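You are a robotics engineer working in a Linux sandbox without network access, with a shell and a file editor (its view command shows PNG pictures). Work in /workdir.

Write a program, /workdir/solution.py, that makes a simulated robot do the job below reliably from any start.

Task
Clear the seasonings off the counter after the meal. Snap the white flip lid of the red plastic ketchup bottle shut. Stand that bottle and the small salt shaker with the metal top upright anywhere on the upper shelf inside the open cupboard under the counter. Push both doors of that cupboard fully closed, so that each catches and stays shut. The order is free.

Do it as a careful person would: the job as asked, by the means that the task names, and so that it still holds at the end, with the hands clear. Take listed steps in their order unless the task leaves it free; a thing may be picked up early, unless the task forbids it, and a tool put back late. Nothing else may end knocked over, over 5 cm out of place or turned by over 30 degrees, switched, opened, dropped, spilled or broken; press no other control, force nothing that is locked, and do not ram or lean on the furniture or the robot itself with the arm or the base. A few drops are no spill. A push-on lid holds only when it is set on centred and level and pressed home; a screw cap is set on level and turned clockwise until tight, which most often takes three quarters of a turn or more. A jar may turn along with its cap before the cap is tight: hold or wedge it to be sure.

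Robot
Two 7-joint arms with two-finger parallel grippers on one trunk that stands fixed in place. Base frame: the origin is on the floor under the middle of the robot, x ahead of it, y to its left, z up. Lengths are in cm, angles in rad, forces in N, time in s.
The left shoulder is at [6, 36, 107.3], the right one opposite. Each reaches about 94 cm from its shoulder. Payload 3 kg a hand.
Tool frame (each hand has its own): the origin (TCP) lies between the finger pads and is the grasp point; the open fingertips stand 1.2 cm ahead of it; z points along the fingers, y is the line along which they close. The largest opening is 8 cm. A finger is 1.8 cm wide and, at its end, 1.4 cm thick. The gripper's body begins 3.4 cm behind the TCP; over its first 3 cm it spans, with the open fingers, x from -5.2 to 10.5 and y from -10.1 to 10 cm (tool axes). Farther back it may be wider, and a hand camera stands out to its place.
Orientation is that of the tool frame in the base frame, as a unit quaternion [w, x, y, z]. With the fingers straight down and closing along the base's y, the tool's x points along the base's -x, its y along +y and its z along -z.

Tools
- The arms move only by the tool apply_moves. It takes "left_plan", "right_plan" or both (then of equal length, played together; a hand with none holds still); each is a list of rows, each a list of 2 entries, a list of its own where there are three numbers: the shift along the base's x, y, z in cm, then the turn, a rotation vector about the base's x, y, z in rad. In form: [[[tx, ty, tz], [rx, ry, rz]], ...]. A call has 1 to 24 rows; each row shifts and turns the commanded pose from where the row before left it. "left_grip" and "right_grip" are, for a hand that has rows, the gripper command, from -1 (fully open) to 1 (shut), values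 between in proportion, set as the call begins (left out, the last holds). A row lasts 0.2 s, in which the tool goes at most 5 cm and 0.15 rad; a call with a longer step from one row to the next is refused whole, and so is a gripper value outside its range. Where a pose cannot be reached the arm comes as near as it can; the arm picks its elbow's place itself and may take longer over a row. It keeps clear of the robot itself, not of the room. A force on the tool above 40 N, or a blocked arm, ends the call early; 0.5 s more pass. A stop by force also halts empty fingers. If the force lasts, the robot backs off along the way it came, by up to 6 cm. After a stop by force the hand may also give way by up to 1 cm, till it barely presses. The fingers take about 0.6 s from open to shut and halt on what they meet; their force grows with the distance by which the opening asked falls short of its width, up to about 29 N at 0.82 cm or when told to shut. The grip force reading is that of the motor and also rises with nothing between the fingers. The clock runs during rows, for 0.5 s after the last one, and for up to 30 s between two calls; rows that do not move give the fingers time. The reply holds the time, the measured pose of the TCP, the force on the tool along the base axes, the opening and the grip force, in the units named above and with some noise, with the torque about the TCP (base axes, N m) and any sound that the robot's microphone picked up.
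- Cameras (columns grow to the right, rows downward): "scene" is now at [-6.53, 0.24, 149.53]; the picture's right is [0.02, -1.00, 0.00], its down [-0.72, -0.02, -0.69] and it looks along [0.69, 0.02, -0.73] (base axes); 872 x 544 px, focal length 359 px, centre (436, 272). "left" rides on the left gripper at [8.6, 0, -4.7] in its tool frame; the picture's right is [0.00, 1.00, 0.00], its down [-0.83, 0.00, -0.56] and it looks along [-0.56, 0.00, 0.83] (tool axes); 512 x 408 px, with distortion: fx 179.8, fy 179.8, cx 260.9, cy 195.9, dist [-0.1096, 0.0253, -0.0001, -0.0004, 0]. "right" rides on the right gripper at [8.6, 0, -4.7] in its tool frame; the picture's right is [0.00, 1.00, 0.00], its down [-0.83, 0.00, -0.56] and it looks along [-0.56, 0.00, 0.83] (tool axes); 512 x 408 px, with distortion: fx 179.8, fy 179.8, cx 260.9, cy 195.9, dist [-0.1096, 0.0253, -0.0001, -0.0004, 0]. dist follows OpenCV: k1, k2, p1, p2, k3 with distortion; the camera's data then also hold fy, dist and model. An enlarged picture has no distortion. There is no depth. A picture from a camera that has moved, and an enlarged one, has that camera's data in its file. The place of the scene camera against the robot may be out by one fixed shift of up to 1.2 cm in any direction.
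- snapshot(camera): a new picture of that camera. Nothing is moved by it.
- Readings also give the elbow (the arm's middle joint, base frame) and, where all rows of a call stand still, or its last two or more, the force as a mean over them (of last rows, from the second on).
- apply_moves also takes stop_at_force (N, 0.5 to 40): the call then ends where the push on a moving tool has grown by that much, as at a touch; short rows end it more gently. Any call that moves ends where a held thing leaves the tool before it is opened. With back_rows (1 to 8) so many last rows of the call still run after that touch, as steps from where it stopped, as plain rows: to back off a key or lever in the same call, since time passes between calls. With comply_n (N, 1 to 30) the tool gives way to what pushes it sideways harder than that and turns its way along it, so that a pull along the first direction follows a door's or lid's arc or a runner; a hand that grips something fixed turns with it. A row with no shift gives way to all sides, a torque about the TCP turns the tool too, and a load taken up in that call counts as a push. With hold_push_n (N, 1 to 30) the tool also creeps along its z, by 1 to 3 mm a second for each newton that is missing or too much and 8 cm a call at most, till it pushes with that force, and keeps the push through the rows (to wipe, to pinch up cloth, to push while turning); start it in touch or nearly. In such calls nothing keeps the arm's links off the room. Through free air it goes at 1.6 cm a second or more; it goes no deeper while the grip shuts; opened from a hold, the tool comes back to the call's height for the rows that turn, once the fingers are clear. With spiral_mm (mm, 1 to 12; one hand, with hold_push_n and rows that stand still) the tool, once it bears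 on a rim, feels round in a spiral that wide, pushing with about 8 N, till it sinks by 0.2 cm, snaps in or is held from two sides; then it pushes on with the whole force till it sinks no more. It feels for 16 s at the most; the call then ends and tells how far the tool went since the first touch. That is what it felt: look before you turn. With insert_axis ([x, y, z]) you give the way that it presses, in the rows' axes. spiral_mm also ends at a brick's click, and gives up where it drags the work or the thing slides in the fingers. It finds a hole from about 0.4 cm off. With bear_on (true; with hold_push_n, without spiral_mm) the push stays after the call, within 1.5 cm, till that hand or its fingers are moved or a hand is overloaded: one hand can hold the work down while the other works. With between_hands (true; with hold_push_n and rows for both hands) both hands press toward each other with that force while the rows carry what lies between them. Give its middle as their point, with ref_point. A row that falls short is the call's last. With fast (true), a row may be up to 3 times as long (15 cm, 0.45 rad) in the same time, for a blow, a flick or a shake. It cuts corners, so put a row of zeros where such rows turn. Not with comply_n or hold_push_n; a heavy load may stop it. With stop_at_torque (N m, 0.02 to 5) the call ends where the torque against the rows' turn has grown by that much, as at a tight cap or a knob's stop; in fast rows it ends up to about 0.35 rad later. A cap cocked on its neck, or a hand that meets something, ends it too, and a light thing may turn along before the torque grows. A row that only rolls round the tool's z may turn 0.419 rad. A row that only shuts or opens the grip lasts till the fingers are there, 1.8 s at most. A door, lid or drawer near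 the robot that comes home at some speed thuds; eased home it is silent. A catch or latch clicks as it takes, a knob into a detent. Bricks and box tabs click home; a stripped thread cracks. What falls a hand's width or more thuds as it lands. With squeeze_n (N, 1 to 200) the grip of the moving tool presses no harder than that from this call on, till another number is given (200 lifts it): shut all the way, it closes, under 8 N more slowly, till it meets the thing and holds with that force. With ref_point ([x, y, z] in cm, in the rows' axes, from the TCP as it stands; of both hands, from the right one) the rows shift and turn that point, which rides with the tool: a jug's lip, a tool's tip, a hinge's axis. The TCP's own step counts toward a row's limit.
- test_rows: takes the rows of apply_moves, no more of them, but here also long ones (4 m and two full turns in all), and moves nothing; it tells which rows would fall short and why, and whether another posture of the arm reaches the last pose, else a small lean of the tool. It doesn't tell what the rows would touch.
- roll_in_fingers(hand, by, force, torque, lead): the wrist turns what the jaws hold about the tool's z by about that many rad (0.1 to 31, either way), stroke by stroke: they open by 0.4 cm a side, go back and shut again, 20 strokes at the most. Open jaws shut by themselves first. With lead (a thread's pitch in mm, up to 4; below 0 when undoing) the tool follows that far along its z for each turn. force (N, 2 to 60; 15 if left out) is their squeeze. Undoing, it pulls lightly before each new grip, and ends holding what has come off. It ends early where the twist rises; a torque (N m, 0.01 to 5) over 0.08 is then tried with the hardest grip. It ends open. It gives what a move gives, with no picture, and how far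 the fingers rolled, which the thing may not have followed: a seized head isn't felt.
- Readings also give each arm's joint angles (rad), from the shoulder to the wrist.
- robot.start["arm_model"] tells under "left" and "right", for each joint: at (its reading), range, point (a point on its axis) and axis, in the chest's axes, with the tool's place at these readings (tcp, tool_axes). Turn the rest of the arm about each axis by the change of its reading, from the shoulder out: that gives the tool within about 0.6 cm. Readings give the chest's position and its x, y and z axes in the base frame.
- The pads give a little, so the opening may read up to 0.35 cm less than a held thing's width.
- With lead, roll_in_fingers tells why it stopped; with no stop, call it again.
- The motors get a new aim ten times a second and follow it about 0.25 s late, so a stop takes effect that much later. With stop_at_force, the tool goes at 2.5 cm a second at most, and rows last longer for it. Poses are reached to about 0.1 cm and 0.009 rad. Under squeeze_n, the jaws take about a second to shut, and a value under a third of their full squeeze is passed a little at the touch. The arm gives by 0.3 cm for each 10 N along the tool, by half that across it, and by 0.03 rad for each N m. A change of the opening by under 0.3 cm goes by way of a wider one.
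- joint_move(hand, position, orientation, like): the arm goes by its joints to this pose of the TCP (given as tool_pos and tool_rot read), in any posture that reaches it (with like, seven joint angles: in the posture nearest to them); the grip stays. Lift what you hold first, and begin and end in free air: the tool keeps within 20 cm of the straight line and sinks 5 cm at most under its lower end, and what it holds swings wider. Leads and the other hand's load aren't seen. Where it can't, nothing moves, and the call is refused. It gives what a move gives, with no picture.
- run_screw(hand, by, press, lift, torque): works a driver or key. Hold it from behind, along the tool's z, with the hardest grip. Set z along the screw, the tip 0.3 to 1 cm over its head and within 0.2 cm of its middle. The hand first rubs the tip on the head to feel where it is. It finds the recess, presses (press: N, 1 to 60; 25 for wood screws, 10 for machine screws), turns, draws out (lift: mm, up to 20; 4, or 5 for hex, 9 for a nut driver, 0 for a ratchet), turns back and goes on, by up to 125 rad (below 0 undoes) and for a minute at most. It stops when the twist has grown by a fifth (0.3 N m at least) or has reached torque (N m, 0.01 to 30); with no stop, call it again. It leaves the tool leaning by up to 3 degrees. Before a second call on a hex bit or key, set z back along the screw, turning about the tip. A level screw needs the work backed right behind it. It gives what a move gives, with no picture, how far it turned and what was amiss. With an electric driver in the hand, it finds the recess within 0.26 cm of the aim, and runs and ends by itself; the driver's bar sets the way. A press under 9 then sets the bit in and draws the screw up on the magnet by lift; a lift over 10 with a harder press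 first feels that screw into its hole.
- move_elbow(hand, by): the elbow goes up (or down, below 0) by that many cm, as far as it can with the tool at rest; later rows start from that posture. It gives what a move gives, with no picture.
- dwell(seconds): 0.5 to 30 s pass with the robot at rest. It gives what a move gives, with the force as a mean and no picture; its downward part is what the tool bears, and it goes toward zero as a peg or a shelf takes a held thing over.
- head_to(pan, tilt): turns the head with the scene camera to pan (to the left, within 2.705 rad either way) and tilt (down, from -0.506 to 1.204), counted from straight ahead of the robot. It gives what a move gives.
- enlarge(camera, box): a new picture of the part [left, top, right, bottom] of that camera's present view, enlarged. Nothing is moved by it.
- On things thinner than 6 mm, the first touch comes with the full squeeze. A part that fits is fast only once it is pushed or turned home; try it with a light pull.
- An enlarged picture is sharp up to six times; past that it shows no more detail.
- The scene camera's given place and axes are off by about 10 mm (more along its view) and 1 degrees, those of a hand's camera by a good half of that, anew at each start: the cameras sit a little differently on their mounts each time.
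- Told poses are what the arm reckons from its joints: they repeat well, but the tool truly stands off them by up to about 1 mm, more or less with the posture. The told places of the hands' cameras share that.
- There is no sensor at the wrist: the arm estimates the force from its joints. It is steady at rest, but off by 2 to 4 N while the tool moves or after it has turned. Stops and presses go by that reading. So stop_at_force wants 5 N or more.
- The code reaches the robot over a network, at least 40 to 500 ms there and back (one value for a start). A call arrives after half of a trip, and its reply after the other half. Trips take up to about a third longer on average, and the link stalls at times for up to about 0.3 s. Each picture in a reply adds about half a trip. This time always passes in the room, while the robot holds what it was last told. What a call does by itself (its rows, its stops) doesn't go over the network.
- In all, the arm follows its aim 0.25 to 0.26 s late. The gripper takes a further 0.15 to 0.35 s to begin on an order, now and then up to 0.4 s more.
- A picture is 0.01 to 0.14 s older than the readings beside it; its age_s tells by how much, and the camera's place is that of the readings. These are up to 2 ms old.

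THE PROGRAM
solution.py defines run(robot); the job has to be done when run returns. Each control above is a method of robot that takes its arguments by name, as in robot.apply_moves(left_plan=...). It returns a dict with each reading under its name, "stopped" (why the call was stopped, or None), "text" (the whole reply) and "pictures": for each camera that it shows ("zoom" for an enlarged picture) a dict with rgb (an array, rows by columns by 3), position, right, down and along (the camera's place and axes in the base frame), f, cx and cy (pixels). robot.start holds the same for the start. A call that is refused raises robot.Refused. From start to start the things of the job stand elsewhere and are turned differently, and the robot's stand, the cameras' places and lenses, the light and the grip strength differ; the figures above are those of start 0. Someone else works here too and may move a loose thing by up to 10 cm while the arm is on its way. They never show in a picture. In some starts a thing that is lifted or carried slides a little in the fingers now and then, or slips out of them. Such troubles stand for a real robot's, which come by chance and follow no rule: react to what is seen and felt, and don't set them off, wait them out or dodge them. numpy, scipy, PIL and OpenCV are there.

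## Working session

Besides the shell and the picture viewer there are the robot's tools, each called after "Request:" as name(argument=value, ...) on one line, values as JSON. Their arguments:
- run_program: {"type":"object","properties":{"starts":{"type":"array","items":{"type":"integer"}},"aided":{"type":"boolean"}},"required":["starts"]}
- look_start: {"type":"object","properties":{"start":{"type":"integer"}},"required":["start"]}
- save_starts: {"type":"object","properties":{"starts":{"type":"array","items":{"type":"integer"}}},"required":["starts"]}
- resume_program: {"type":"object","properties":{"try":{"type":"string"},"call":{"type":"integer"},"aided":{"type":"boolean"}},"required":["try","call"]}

Start 0 reads:
clock: 0.0
left_tool_pos: [59.88, 28.89, 131.53]
left_tool_rot: [0.001, 0.0, 1.0, -0.001]
left_force: [0.0, 0.0, 0.0]
left_moment: [0.0, 0.0, 0.0]
left_finger_gap: 8.0
left_finger_force: 0.1
left_joint angles: [0.068, 0.01, 0.063, 1.424, 0.002, 1.705, 0.131]
left_elbow: [14.51, 34.89, 138.78]
right_tool_pos: [40.29, -7.66, 138.78]
right_tool_rot: [0.0, 0.0, 1.0, 0.0]
right_force: [0.0, 0.0, 0.0]
right_moment: [0.0, 0.0, 0.0]
right_finger_gap: 8.0
right_finger_force: 0.1
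right_joint angles: [0.51, -0.208, 0.147, 1.464, 0.031, 1.881, 0.663]
right_elbow: [6.7, -34.19, 139.9]
chest position: [-0.01, 0.01, 107.3]
chest axes: [[1.0, -0.0002, 0.0], [0.0002, 1.0, 0.0], [0.0, 0.0, 1.0]]
head pan, tilt: [0.024, 0.812]
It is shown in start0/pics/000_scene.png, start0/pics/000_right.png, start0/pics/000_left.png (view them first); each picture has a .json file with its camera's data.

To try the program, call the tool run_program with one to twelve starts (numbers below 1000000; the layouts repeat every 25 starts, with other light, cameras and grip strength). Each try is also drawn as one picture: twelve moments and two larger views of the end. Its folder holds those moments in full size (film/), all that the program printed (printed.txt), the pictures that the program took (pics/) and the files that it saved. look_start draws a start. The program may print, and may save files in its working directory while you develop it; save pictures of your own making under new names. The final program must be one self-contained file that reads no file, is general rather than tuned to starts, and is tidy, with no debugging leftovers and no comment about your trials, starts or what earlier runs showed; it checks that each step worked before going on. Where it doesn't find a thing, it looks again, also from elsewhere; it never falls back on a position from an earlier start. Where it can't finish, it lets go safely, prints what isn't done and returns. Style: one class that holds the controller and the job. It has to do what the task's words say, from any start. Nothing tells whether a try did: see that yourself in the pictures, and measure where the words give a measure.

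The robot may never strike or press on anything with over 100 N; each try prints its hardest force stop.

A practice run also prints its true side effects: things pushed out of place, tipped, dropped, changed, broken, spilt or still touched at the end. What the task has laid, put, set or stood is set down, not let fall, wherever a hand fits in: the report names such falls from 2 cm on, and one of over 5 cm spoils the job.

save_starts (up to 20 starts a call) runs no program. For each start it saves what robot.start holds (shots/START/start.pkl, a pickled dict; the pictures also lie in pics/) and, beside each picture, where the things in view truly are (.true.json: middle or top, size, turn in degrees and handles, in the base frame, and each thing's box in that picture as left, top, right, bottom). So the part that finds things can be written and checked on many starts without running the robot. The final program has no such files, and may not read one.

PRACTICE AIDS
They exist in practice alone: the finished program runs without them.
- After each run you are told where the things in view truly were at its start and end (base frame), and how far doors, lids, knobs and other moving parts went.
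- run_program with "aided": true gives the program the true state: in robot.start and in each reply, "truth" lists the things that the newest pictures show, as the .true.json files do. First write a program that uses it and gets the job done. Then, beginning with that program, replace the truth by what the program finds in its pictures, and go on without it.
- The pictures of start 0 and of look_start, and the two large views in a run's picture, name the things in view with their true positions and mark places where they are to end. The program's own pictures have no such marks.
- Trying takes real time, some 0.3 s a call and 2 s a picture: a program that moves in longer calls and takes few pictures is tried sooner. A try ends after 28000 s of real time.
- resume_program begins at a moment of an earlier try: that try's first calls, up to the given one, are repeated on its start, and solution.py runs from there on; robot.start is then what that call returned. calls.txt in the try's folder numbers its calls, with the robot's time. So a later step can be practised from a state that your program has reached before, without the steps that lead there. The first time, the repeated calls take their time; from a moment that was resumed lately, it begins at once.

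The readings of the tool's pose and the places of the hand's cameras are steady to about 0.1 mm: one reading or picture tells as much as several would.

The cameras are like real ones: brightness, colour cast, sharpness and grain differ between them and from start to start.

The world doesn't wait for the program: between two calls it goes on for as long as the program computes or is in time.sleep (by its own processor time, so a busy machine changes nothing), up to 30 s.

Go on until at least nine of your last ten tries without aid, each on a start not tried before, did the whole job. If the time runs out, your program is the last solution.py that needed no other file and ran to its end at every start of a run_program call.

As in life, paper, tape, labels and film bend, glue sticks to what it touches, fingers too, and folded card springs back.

```bash
cd /workdir; ls -laR . | head -50; cat start0/pics/*.json; nproc; free -g; python3 -c "import cv2, scipy, numpy; print(cv2.__version__, scipy.__version__, numpy.__version__)"; pip list 2>/dev/null
```

```text
.:
total 16
drwxr-xr-x  4 agent agent 4096 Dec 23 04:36 .
drwxr-xr-x 22 root  root  4096 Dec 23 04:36 ..
drwxr-xr-x  2 agent agent 4096 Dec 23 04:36 pics
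drwxr-xr-x  3 agent agent 4096 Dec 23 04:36 start0

./pics:
total 8
drwxr-xr-x 2 agent agent 4096 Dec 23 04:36 .
drwxr-xr-x 4 agent agent 4096 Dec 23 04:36 ..

./start0:
total 12
drwxr-xr-x 3 agent agent 4096 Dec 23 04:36 .
drwxr-xr-x 4 agent agent 4096 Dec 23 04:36 ..
drwxr-xr-x 2 agent agent 4096 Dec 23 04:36 pics

./start0/pics:
total 1200
drwxr-xr-x 2 agent agent   4096 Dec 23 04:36 .
drwxr-xr-x 3 agent agent   4096 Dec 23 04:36 ..
-rw-r--r-- 1 agent agent    275 Jan  1  1970 000_left.json
-rw-r--r-- 1 agent agent 296739 Jan  1  1970 000_left.png
-rw-r--r-- 1 agent agent    273 Jan  1  1970 000_right.json
-rw-r--r-- 1 agent agent 295554 Jan  1  1970 000_right.png
-rw-r--r-- 1 agent agent    193 Jan  1  1970 000_scene.json
-rw-r--r-- 1 agent agent 607524 Jan  1  1970 000_scene.png
{"position": [51.29, 28.98, 136.25], "right": [-0.0002, 1.0, -0.0015], "down": [0.8262, 0.0009, 0.5634], "along": [0.5634, -0.0011, -0.8262], "f": 179.8, "cx": 260.9, "cy": 195.9, "fy": 179.8, "dist": [-0.1096, 0.0253, -0.0001, -0.0004, 0], "model": "radial", "age_s": 0.051}{"position": [31.77, -7.74, 143.61], "right": [0.0011, 1.0, 0.0002], "down": [0.8273, -0.001, 0.5618], "along": [0.5617, -0.0005, -0.8273], "f": 179.8, "cx": 260.9, "cy": 195.9, "fy": 179.8, "dist": [-0.1096, 0.0253, -0.0001, -0.0004, 0], "model": "radial", "age_s": 0.027}{"position": [-6.53, 0.24, 149.53], "right": [0.0247, -0.9997, 0.0], "down": [-0.725, -0.0179, -0.6885], "along": [0.6883, 0.017, -0.7252], "f": 358.7, "cx": 436.0, "cy": 272.0, "age_s": 0.049}2
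               total        used        free      shared  buff/cache   available
Mem:               3           0           3           0           0           3
Swap:              0           0           0
4.12.0 1.16.1 2.3.5
```

View /workdir/start0/pics/000_scene.png

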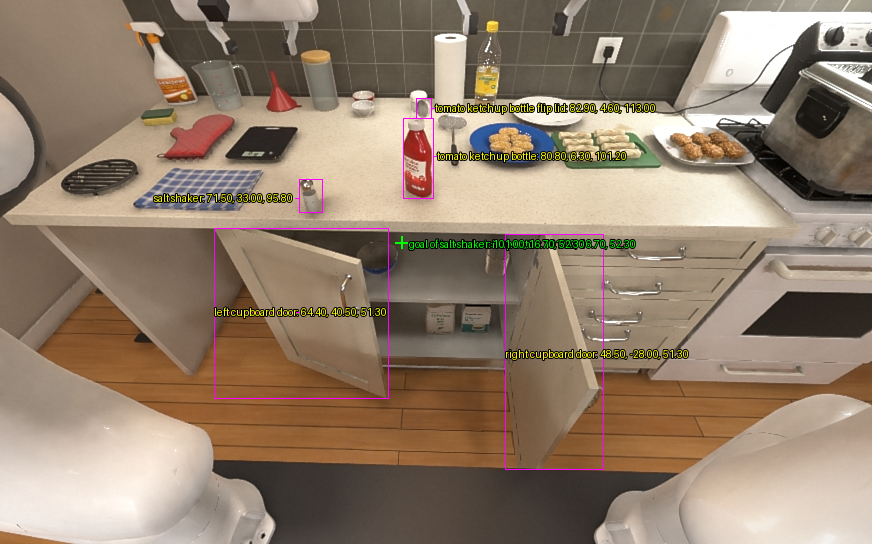

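View /workdir/start0/pics/000_right.png

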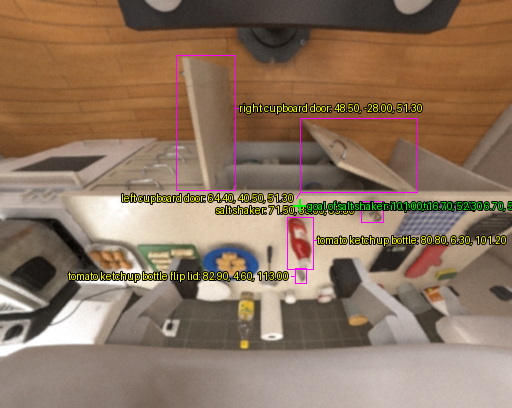

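View /workdir/start0/pics/000_left.png

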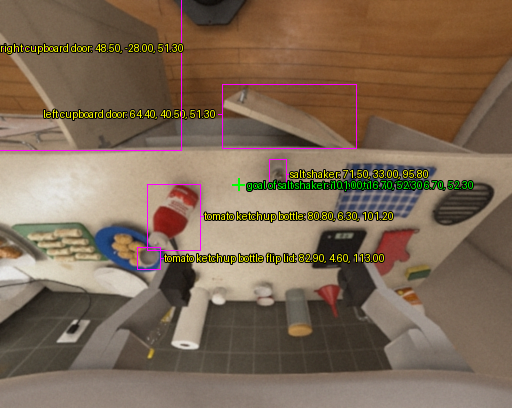

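Request:
save_starts(starts=[0,1,2,3,4,5,6,7,8,9,10,11,12,13,14,15,16,17,18,19])

```text
shots/0: start.pkl, pics/000_scene.true.json, pics/000_right.true.json, pics/000_left.true.json
shots/1: start.pkl, pics/000_scene.true.json, pics/000_right.true.json, pics/000_left.true.json
shots/2: start.pkl, pics/000_scene.true.json, pics/000_right.true.json, pics/000_left.true.json
shots/3: start.pkl, pics/000_scene.true.json, pics/000_right.true.json, pics/000_left.true.json
shots/4: start.pkl, pics/000_scene.true.json, pics/000_right.true.json, pics/000_left.true.json
shots/5: start.pkl, pics/000_scene.true.json, pics/000_right.true.json, pics/000_left.true.json
shots/6: start.pkl, pics/000_scene.true.json, pics/000_right.true.json, pics/000_left.true.json
shots/7: start.pkl, pics/000_scene.true.json, pics/000_right.true.json, pics/000_left.true.json
shots/8: start.pkl, pics/000_scene.true.json, pics/000_right.true.json, pics/000_left.true.json
shots/9: start.pkl, pics/000_scene.true.json, pics/000_right.true.json, pics/000_left.true.json
shots/10: start.pkl, pics/000_scene.true.json, pics/000_right.true.json, pics/000_left.true.json
shots/11: start.pkl, pics/000_scene.true.json, pics/000_right.true.json, pics/000_left.true.json
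shots/12: start.pkl, pics/000_scene.true.json, pics/000_right.true.json, pics/000_left.true.json
shots/13: start.pkl, pics/000_scene.true.json, pics/000_right.true.json, pics/000_left.true.json
shots/14: start.pkl, pics/000_scene.true.json, pics/000_right.true.json, pics/000_left.true.json
shots/15: start.pkl, pics/000_scene.true.json, pics/000_right.true.json, pics/000_left.true.json
shots/16: start.pkl, pics/000_scene.true.json, pics/000_right.true.json, pics/000_left.true.json
shots/17: start.pkl, pics/000_scene.true.json, pics/000_right.true.json, pics/000_left.true.json
shots/18: start.pkl, pics/000_scene.true.json, pics/000_right.true.json, pics/000_left.true.json
shots/19: start.pkl, pics/000_scene.true.json, pics/000_right.true.json, pics/000_left.true.json
```

```bash
cd /workdir; ls shots/0 shots/0/pics; cat shots/0/pics/000_scene.true.json; python3 -c "
import pickle
s=pickle.load(open('shots/0/start.pkl','rb'))
for k,v in s.items():
    if k=='pictures':
        for c,p in v.items(): print(c,{a:(b if a!='rgb' else b.shape) for a,b in p.items()})
    else: print(k,':',v)
"
```

```text
shots/0:
pics
start.pkl

shots/0/pics:
000_left.json
000_left.png
000_left.true.json
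000_right.json
000_right.png
000_right.true.json
000_scene.json
000_scene.png
000_scene.true.json
{"time_s": 0.0, "things": [{"name": "tomato ketchup bottle flip lid", "centre": [82.9, 4.6, 113.0], "handles": [[82.9, 4.6, 115.2]], "moves": "turns", "axis": [0.63, 0.78, 0.0], "pivot": [82.4, 5.0, 111.1], "now": 100.0, "shut_open": [0.0, 150.0], "box": [416, 98, 431, 118]}, {"name": "tomato ketchup bottle", "centre": [80.8, 6.3, 101.2], "size": [8.2, 5.2, 19.5], "yaw": -129.0, "tilt": 0, "foot_top_z": [91.4, 110.9], "box": [403, 118, 433, 198]}, {"name": "top cupboard shelf", "top": [101.0, 16.7, 52.3], "size": [87.0, 52.4], "yaw": -90.0}, {"name": "salt shaker", "centre": [71.5, 33.0, 95.8], "size": [4.2, 4.2, 8.8], "yaw": 22.0, "tilt": 0, "foot_top_z": [91.4, 100.2], "box": [299, 179, 322, 212]}, {"name": "left cupboard door", "centre": [64.4, 40.5, 51.3], "handles": [[53.2, 24.2, 75.2]], "moves": "turns", "axis": [0.0, 0.0, -1.0], "pivot": [71.3, 62.2, 51.2], "now": 20.0, "shut_open": [0.0, 108.0], "box": [214, 228, 388, 398]}, {"name": "right cupboard door", "centre": [48.5, -28.0, 51.3], "handles": [[29.4, -32.9, 75.2]], "moves": "turns", "axis": [0.0, 0.0, 1.0], "pivot": [71.3, -28.9, 51.2], "now": 90.0, "shut_open": [0.0, 108.0], "box": [505, 234, 603, 469]}]}stopped : None
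text : clock: 0.0
left_tool_pos: [59.88, 28.89, 131.53]
left_tool_rot: [0.001, 0.0, 1.0, -0.001]
left_force: [0.0, 0.0, 0.0]
left_moment: [0.0, 0.0, 0.0]
left_finger_gap: 8.0
left_finger_force: 0.1
left_joint angles: [0.068, 0.01, 0.063, 1.424, 0.002, 1.705, 0.131]
left_elbow: [14.51, 34.89, 138.78]
right_tool_pos: [40.29, -7.66, 138.78]
right_tool_rot: [0.0, 0.0, 1.0, 0.0]
right_force: [0.0, 0.0, 0.0]
right_moment: [0.0, 0.0, 0.0]
right_finger_gap: 8.0
right_finger_force: 0.1
right_joint angles: [0.51, -0.208, 0.147, 1.464, 0.031, 1.881, 0.663]
right_elbow: [6.7, -34.19, 139.9]
chest position: [-0.01, 0.01, 107.3]
chest axes: [[1.0, -0.0002, 0.0], [0.0002, 1.0, 0.0], [0.0, 0.0, 1.0]]
head pan, tilt: [0.024, 0.812]
clock : 0.0
left_tool_pos : [59.88, 28.89, 131.53]
left_tool_rot : [0.001, 0.0, 1.0, -0.001]
left_force : [0.0, 0.0, 0.0]
left_moment : [0.0, 0.0, 0.0]
left_finger_gap : 8.0
left_finger_force : 0.1
left_joint angles : [0.068, 0.01, 0.063, 1.424, 0.002, 1.705, 0.131]
left_elbow : [14.51, 34.89, 138.78]
right_tool_pos : [40.29, -7.66, 138.78]
right_tool_rot : [0.0, 0.0, 1.0, 0.0]
right_force : [0.0, 0.0, 0.0]
right_moment : [0.0, 0.0, 0.0]
right_finger_gap : 8.0
right_finger_force : 0.1
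right_joint angles : [0.51, -0.208, 0.147, 1.464, 0.031, 1.881, 0.663]
right_elbow : [6.7, -34.19, 139.9]
chest position : [-0.01, 0.01, 107.3]
chest axes : [[1.0, -0.0002, 0.0], [0.0002, 1.0, 0.0], [0.0, 0.0, 1.0]]
head pan, tilt : [0.024, 0.812]
scene {'position': array([ -6.53,   0.24, 149.53]), 'right': array([ 0.0247, -0.9997,  0.    ]), 'down': array([-0.725 , -0.0179, -0.6885]), 'along': array([ 0.6883,  0.017 , -0.7252]), 'f': 358.7, 'cx': 436.0, 'cy': 272.0, 'age_s': 0.049, 'rgb': (544, 872, 3)}
right {'position': array([ 31.77,  -7.74, 143.61]), 'right': array([1.1e-03, 1.0e+00, 2.0e-04]), 'down': array([ 0.8273, -0.001 ,  0.5618]), 'along': array([ 5.617e-01, -5.000e-04, -8.273e-01]), 'f': 179.8, 'cx': 260.9, 'cy': 195.9, 'fy': 179.8, 'dist': array([-1.096e-01,  2.530e-02, -1.000e-04, -4.000e-04,  0.000e+00]), 'model': 'radial', 'age_s': 0.027, 'rgb': (408, 512, 3)}
left {'position': array([ 51.29,  28.98, 136.25]), 'right': array([-2.0e-04,  1.0e+00, -1.5e-03]), 'down': array([0.8262, 0.0009, 0.5634]), 'along': array([ 0.5634, -0.0011, -0.8262]), 'f': 179.8, 'cx': 260.9, 'cy': 195.9, 'fy': 179.8, 'dist': array([-1.096e-01,  2.530e-02, -1.000e-04, -4.000e-04,  0.000e+00]), 'model': 'radial', 'age_s': 0.051, 'rgb': (408, 512, 3)}
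arm_model : {'left': {'at': [0.06754, 0.01047, 0.06336, 1.42367, 0.00105, 1.70501, 0.1316], 'range': [[-2.86234, 2.86234], [-1.72788, 1.72788], [-2.86234, 2.86234], [0.10472, 3.03687], [-2.86234, 2.86234], [-0.57596, 3.12414], [-3.64774, 2.07694]], 'point': [[6.0, 36.0, 0.0], [6.0, 36.0, 0.0], [6.33, 35.98, 31.6], [14.51, 34.9, 31.51], [51.11, 30.09, 44.91], [51.11, 30.09, 44.91], [59.86, 28.92, 34.23]], 'axis': [[0.0, 0.0, -1.0], [0.0675, 0.9977, 0.0], [-0.0105, 0.0007, -0.9999], [0.1306, 0.9914, -0.0007], [-0.9822, 0.1293, -0.1362], [0.1307, 0.9914, -0.0016], [-0.002, 0.0019, 1.0]], 'slides': [False, False, False, False, False, False, False], 'tcp': [59.88, 28.9, 24.23], 'tool_axes': [[-1.0, -0.0005, -0.002], [-0.0005, 1.0, -0.0019], [0.002, -0.0019, -1.0]]}, 'right': {'at': [0.50929, -0.20735, 0.14713, 1.46485, 0.03176, 1.88199, 0.66357], 'range': [[-2.86234, 2.86234], [-1.72788, 1.72788], [-2.86234, 2.86234], [0.10472, 3.03687], [-2.86234, 2.86234], [-0.57596, 3.12414], [-3.64774, 2.07694]], 'point': [[6.0, -36.0, 0.0], [6.0, -36.0, 0.0], [0.32, -39.17, 30.92], [6.7, -34.22, 32.6], [33.37, -13.07, 52.2], [33.37, -13.07, 52.2], [40.3, -7.65, 41.5]], 'axis': [[0.0, 0.0, 1.0], [-0.4875, 0.8731, 0.0], [-0.1798, -0.1004, 0.9786], [-0.6075, 0.7938, -0.0302], [0.7504, 0.5859, 0.306], [-0.6155, 0.7882, 0.0001], [-0.0002, 0.0, -1.0]], 'slides': [False, False, False, False, False, False, False], 'tcp': [40.3, -7.65, 31.5], 'tool_axes': [[-1.0, 0.0006, 0.0002], [0.0006, 1.0, 0.0], [-0.0002, 0.0, -1.0]]}}
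```

Request:
save_starts(starts=[20,21,22,23,24,25,26,27])

```text
shots/20: start.pkl, pics/000_scene.true.json, pics/000_right.true.json, pics/000_left.true.json
shots/21: start.pkl, pics/000_scene.true.json, pics/000_right.true.json, pics/000_left.true.json
shots/22: start.pkl, pics/000_scene.true.json, pics/000_right.true.json, pics/000_left.true.json
shots/23: start.pkl, pics/000_scene.true.json, pics/000_right.true.json, pics/000_left.true.json
shots/24: start.pkl, pics/000_scene.true.json, pics/000_right.true.json, pics/000_left.true.json
shots/25: start.pkl, pics/000_scene.true.json, pics/000_right.true.json, pics/000_left.true.json
shots/26: start.pkl, pics/000_scene.true.json, pics/000_right.true.json, pics/000_left.true.json
shots/27: start.pkl, pics/000_scene.true.json, pics/000_right.true.json, pics/000_left.true.json
```

```bash
cd /workdir; mkdir -p dev; cat > dev/tab.py <<'E'
import json,pickle
for i in range(28):
    T={}
    for c in ('scene','left','right'):
        for t in json.load(open(f'shots/{i}/pics/000_{c}.true.json'))['things']: T.setdefault(t['name'],t)
    s=pickle.load(open(f'shots/{i}/start.pkl','rb'))
    print(i, 'L',s['left_tool_pos'],'R',s['right_tool_pos'],s['head pan, tilt'], s['chest position'], s['pictures']['scene']['f'])
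    for n,t in T.items():
        print('    ',n,{k:v for k,v in t.items() if k not in('name','box','moves')})
E
python3 dev/tab.py
```

```text
0 L [59.88, 28.89, 131.53] R [40.29, -7.66, 138.78] [0.024, 0.812] [-0.01, 0.01, 107.3] 358.7
     tomato ketchup bottle flip lid {'centre': [82.9, 4.6, 113.0], 'handles': [[82.9, 4.6, 115.2]], 'axis': [0.63, 0.78, 0.0], 'pivot': [82.4, 5.0, 111.1], 'now': 100.0, 'shut_open': [0.0, 150.0]}
     tomato ketchup bottle {'centre': [80.8, 6.3, 101.2], 'size': [8.2, 5.2, 19.5], 'yaw': -129.0, 'tilt': 0, 'foot_top_z': [91.4, 110.9]}
     top cupboard shelf {'top': [101.0, 16.7, 52.3], 'size': [87.0, 52.4], 'yaw': -90.0}
     salt shaker {'centre': [71.5, 33.0, 95.8], 'size': [4.2, 4.2, 8.8], 'yaw': 22.0, 'tilt': 0, 'foot_top_z': [91.4, 100.2]}
     left cupboard door {'centre': [64.4, 40.5, 51.3], 'handles': [[53.2, 24.2, 75.2]], 'axis': [0.0, 0.0, -1.0], 'pivot': [71.3, 62.2, 51.2], 'now': 20.0, 'shut_open': [0.0, 108.0]}
     right cupboard door {'centre': [48.5, -28.0, 51.3], 'handles': [[29.4, -32.9, 75.2]], 'axis': [0.0, 0.0, 1.0], 'pivot': [71.3, -28.9, 51.2], 'now': 90.0, 'shut_open': [0.0, 108.0]}Traceback (most recent call last):
  File "/workdir/dev/tab.py", line 7, in <module>
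    print(i, 'L',s['left_tool_pos'],'R',s['right_tool_pos'],s['head pan, tilt'], s['chest position'], s['pictures']['scene']['f'])
                                                            ~^^^^^^^^^^^^^^^^^^
KeyError: 'head pan, tilt'
```

```bash
cd /workdir; cat > dev/mont.py <<'E'
import cv2,numpy as np,pickle
for k in range(0,24,6):
    ims=[]
    for i in range(k,k+6):
        im=pickle.load(open(f'shots/{i}/start.pkl','rb'))['pictures']['scene']['rgb'][:,:,::-1].copy()
        cv2.putText(im,str(i),(10,30),0,1,(0,255,255),2); ims.append(im)
    cv2.imwrite(f'dev/m{k}.png',np.vstack([np.hstack(ims[j:j+2]) for j in (0,2,4)]))
E
python3 dev/mont.py
```

```text
(no output)
```

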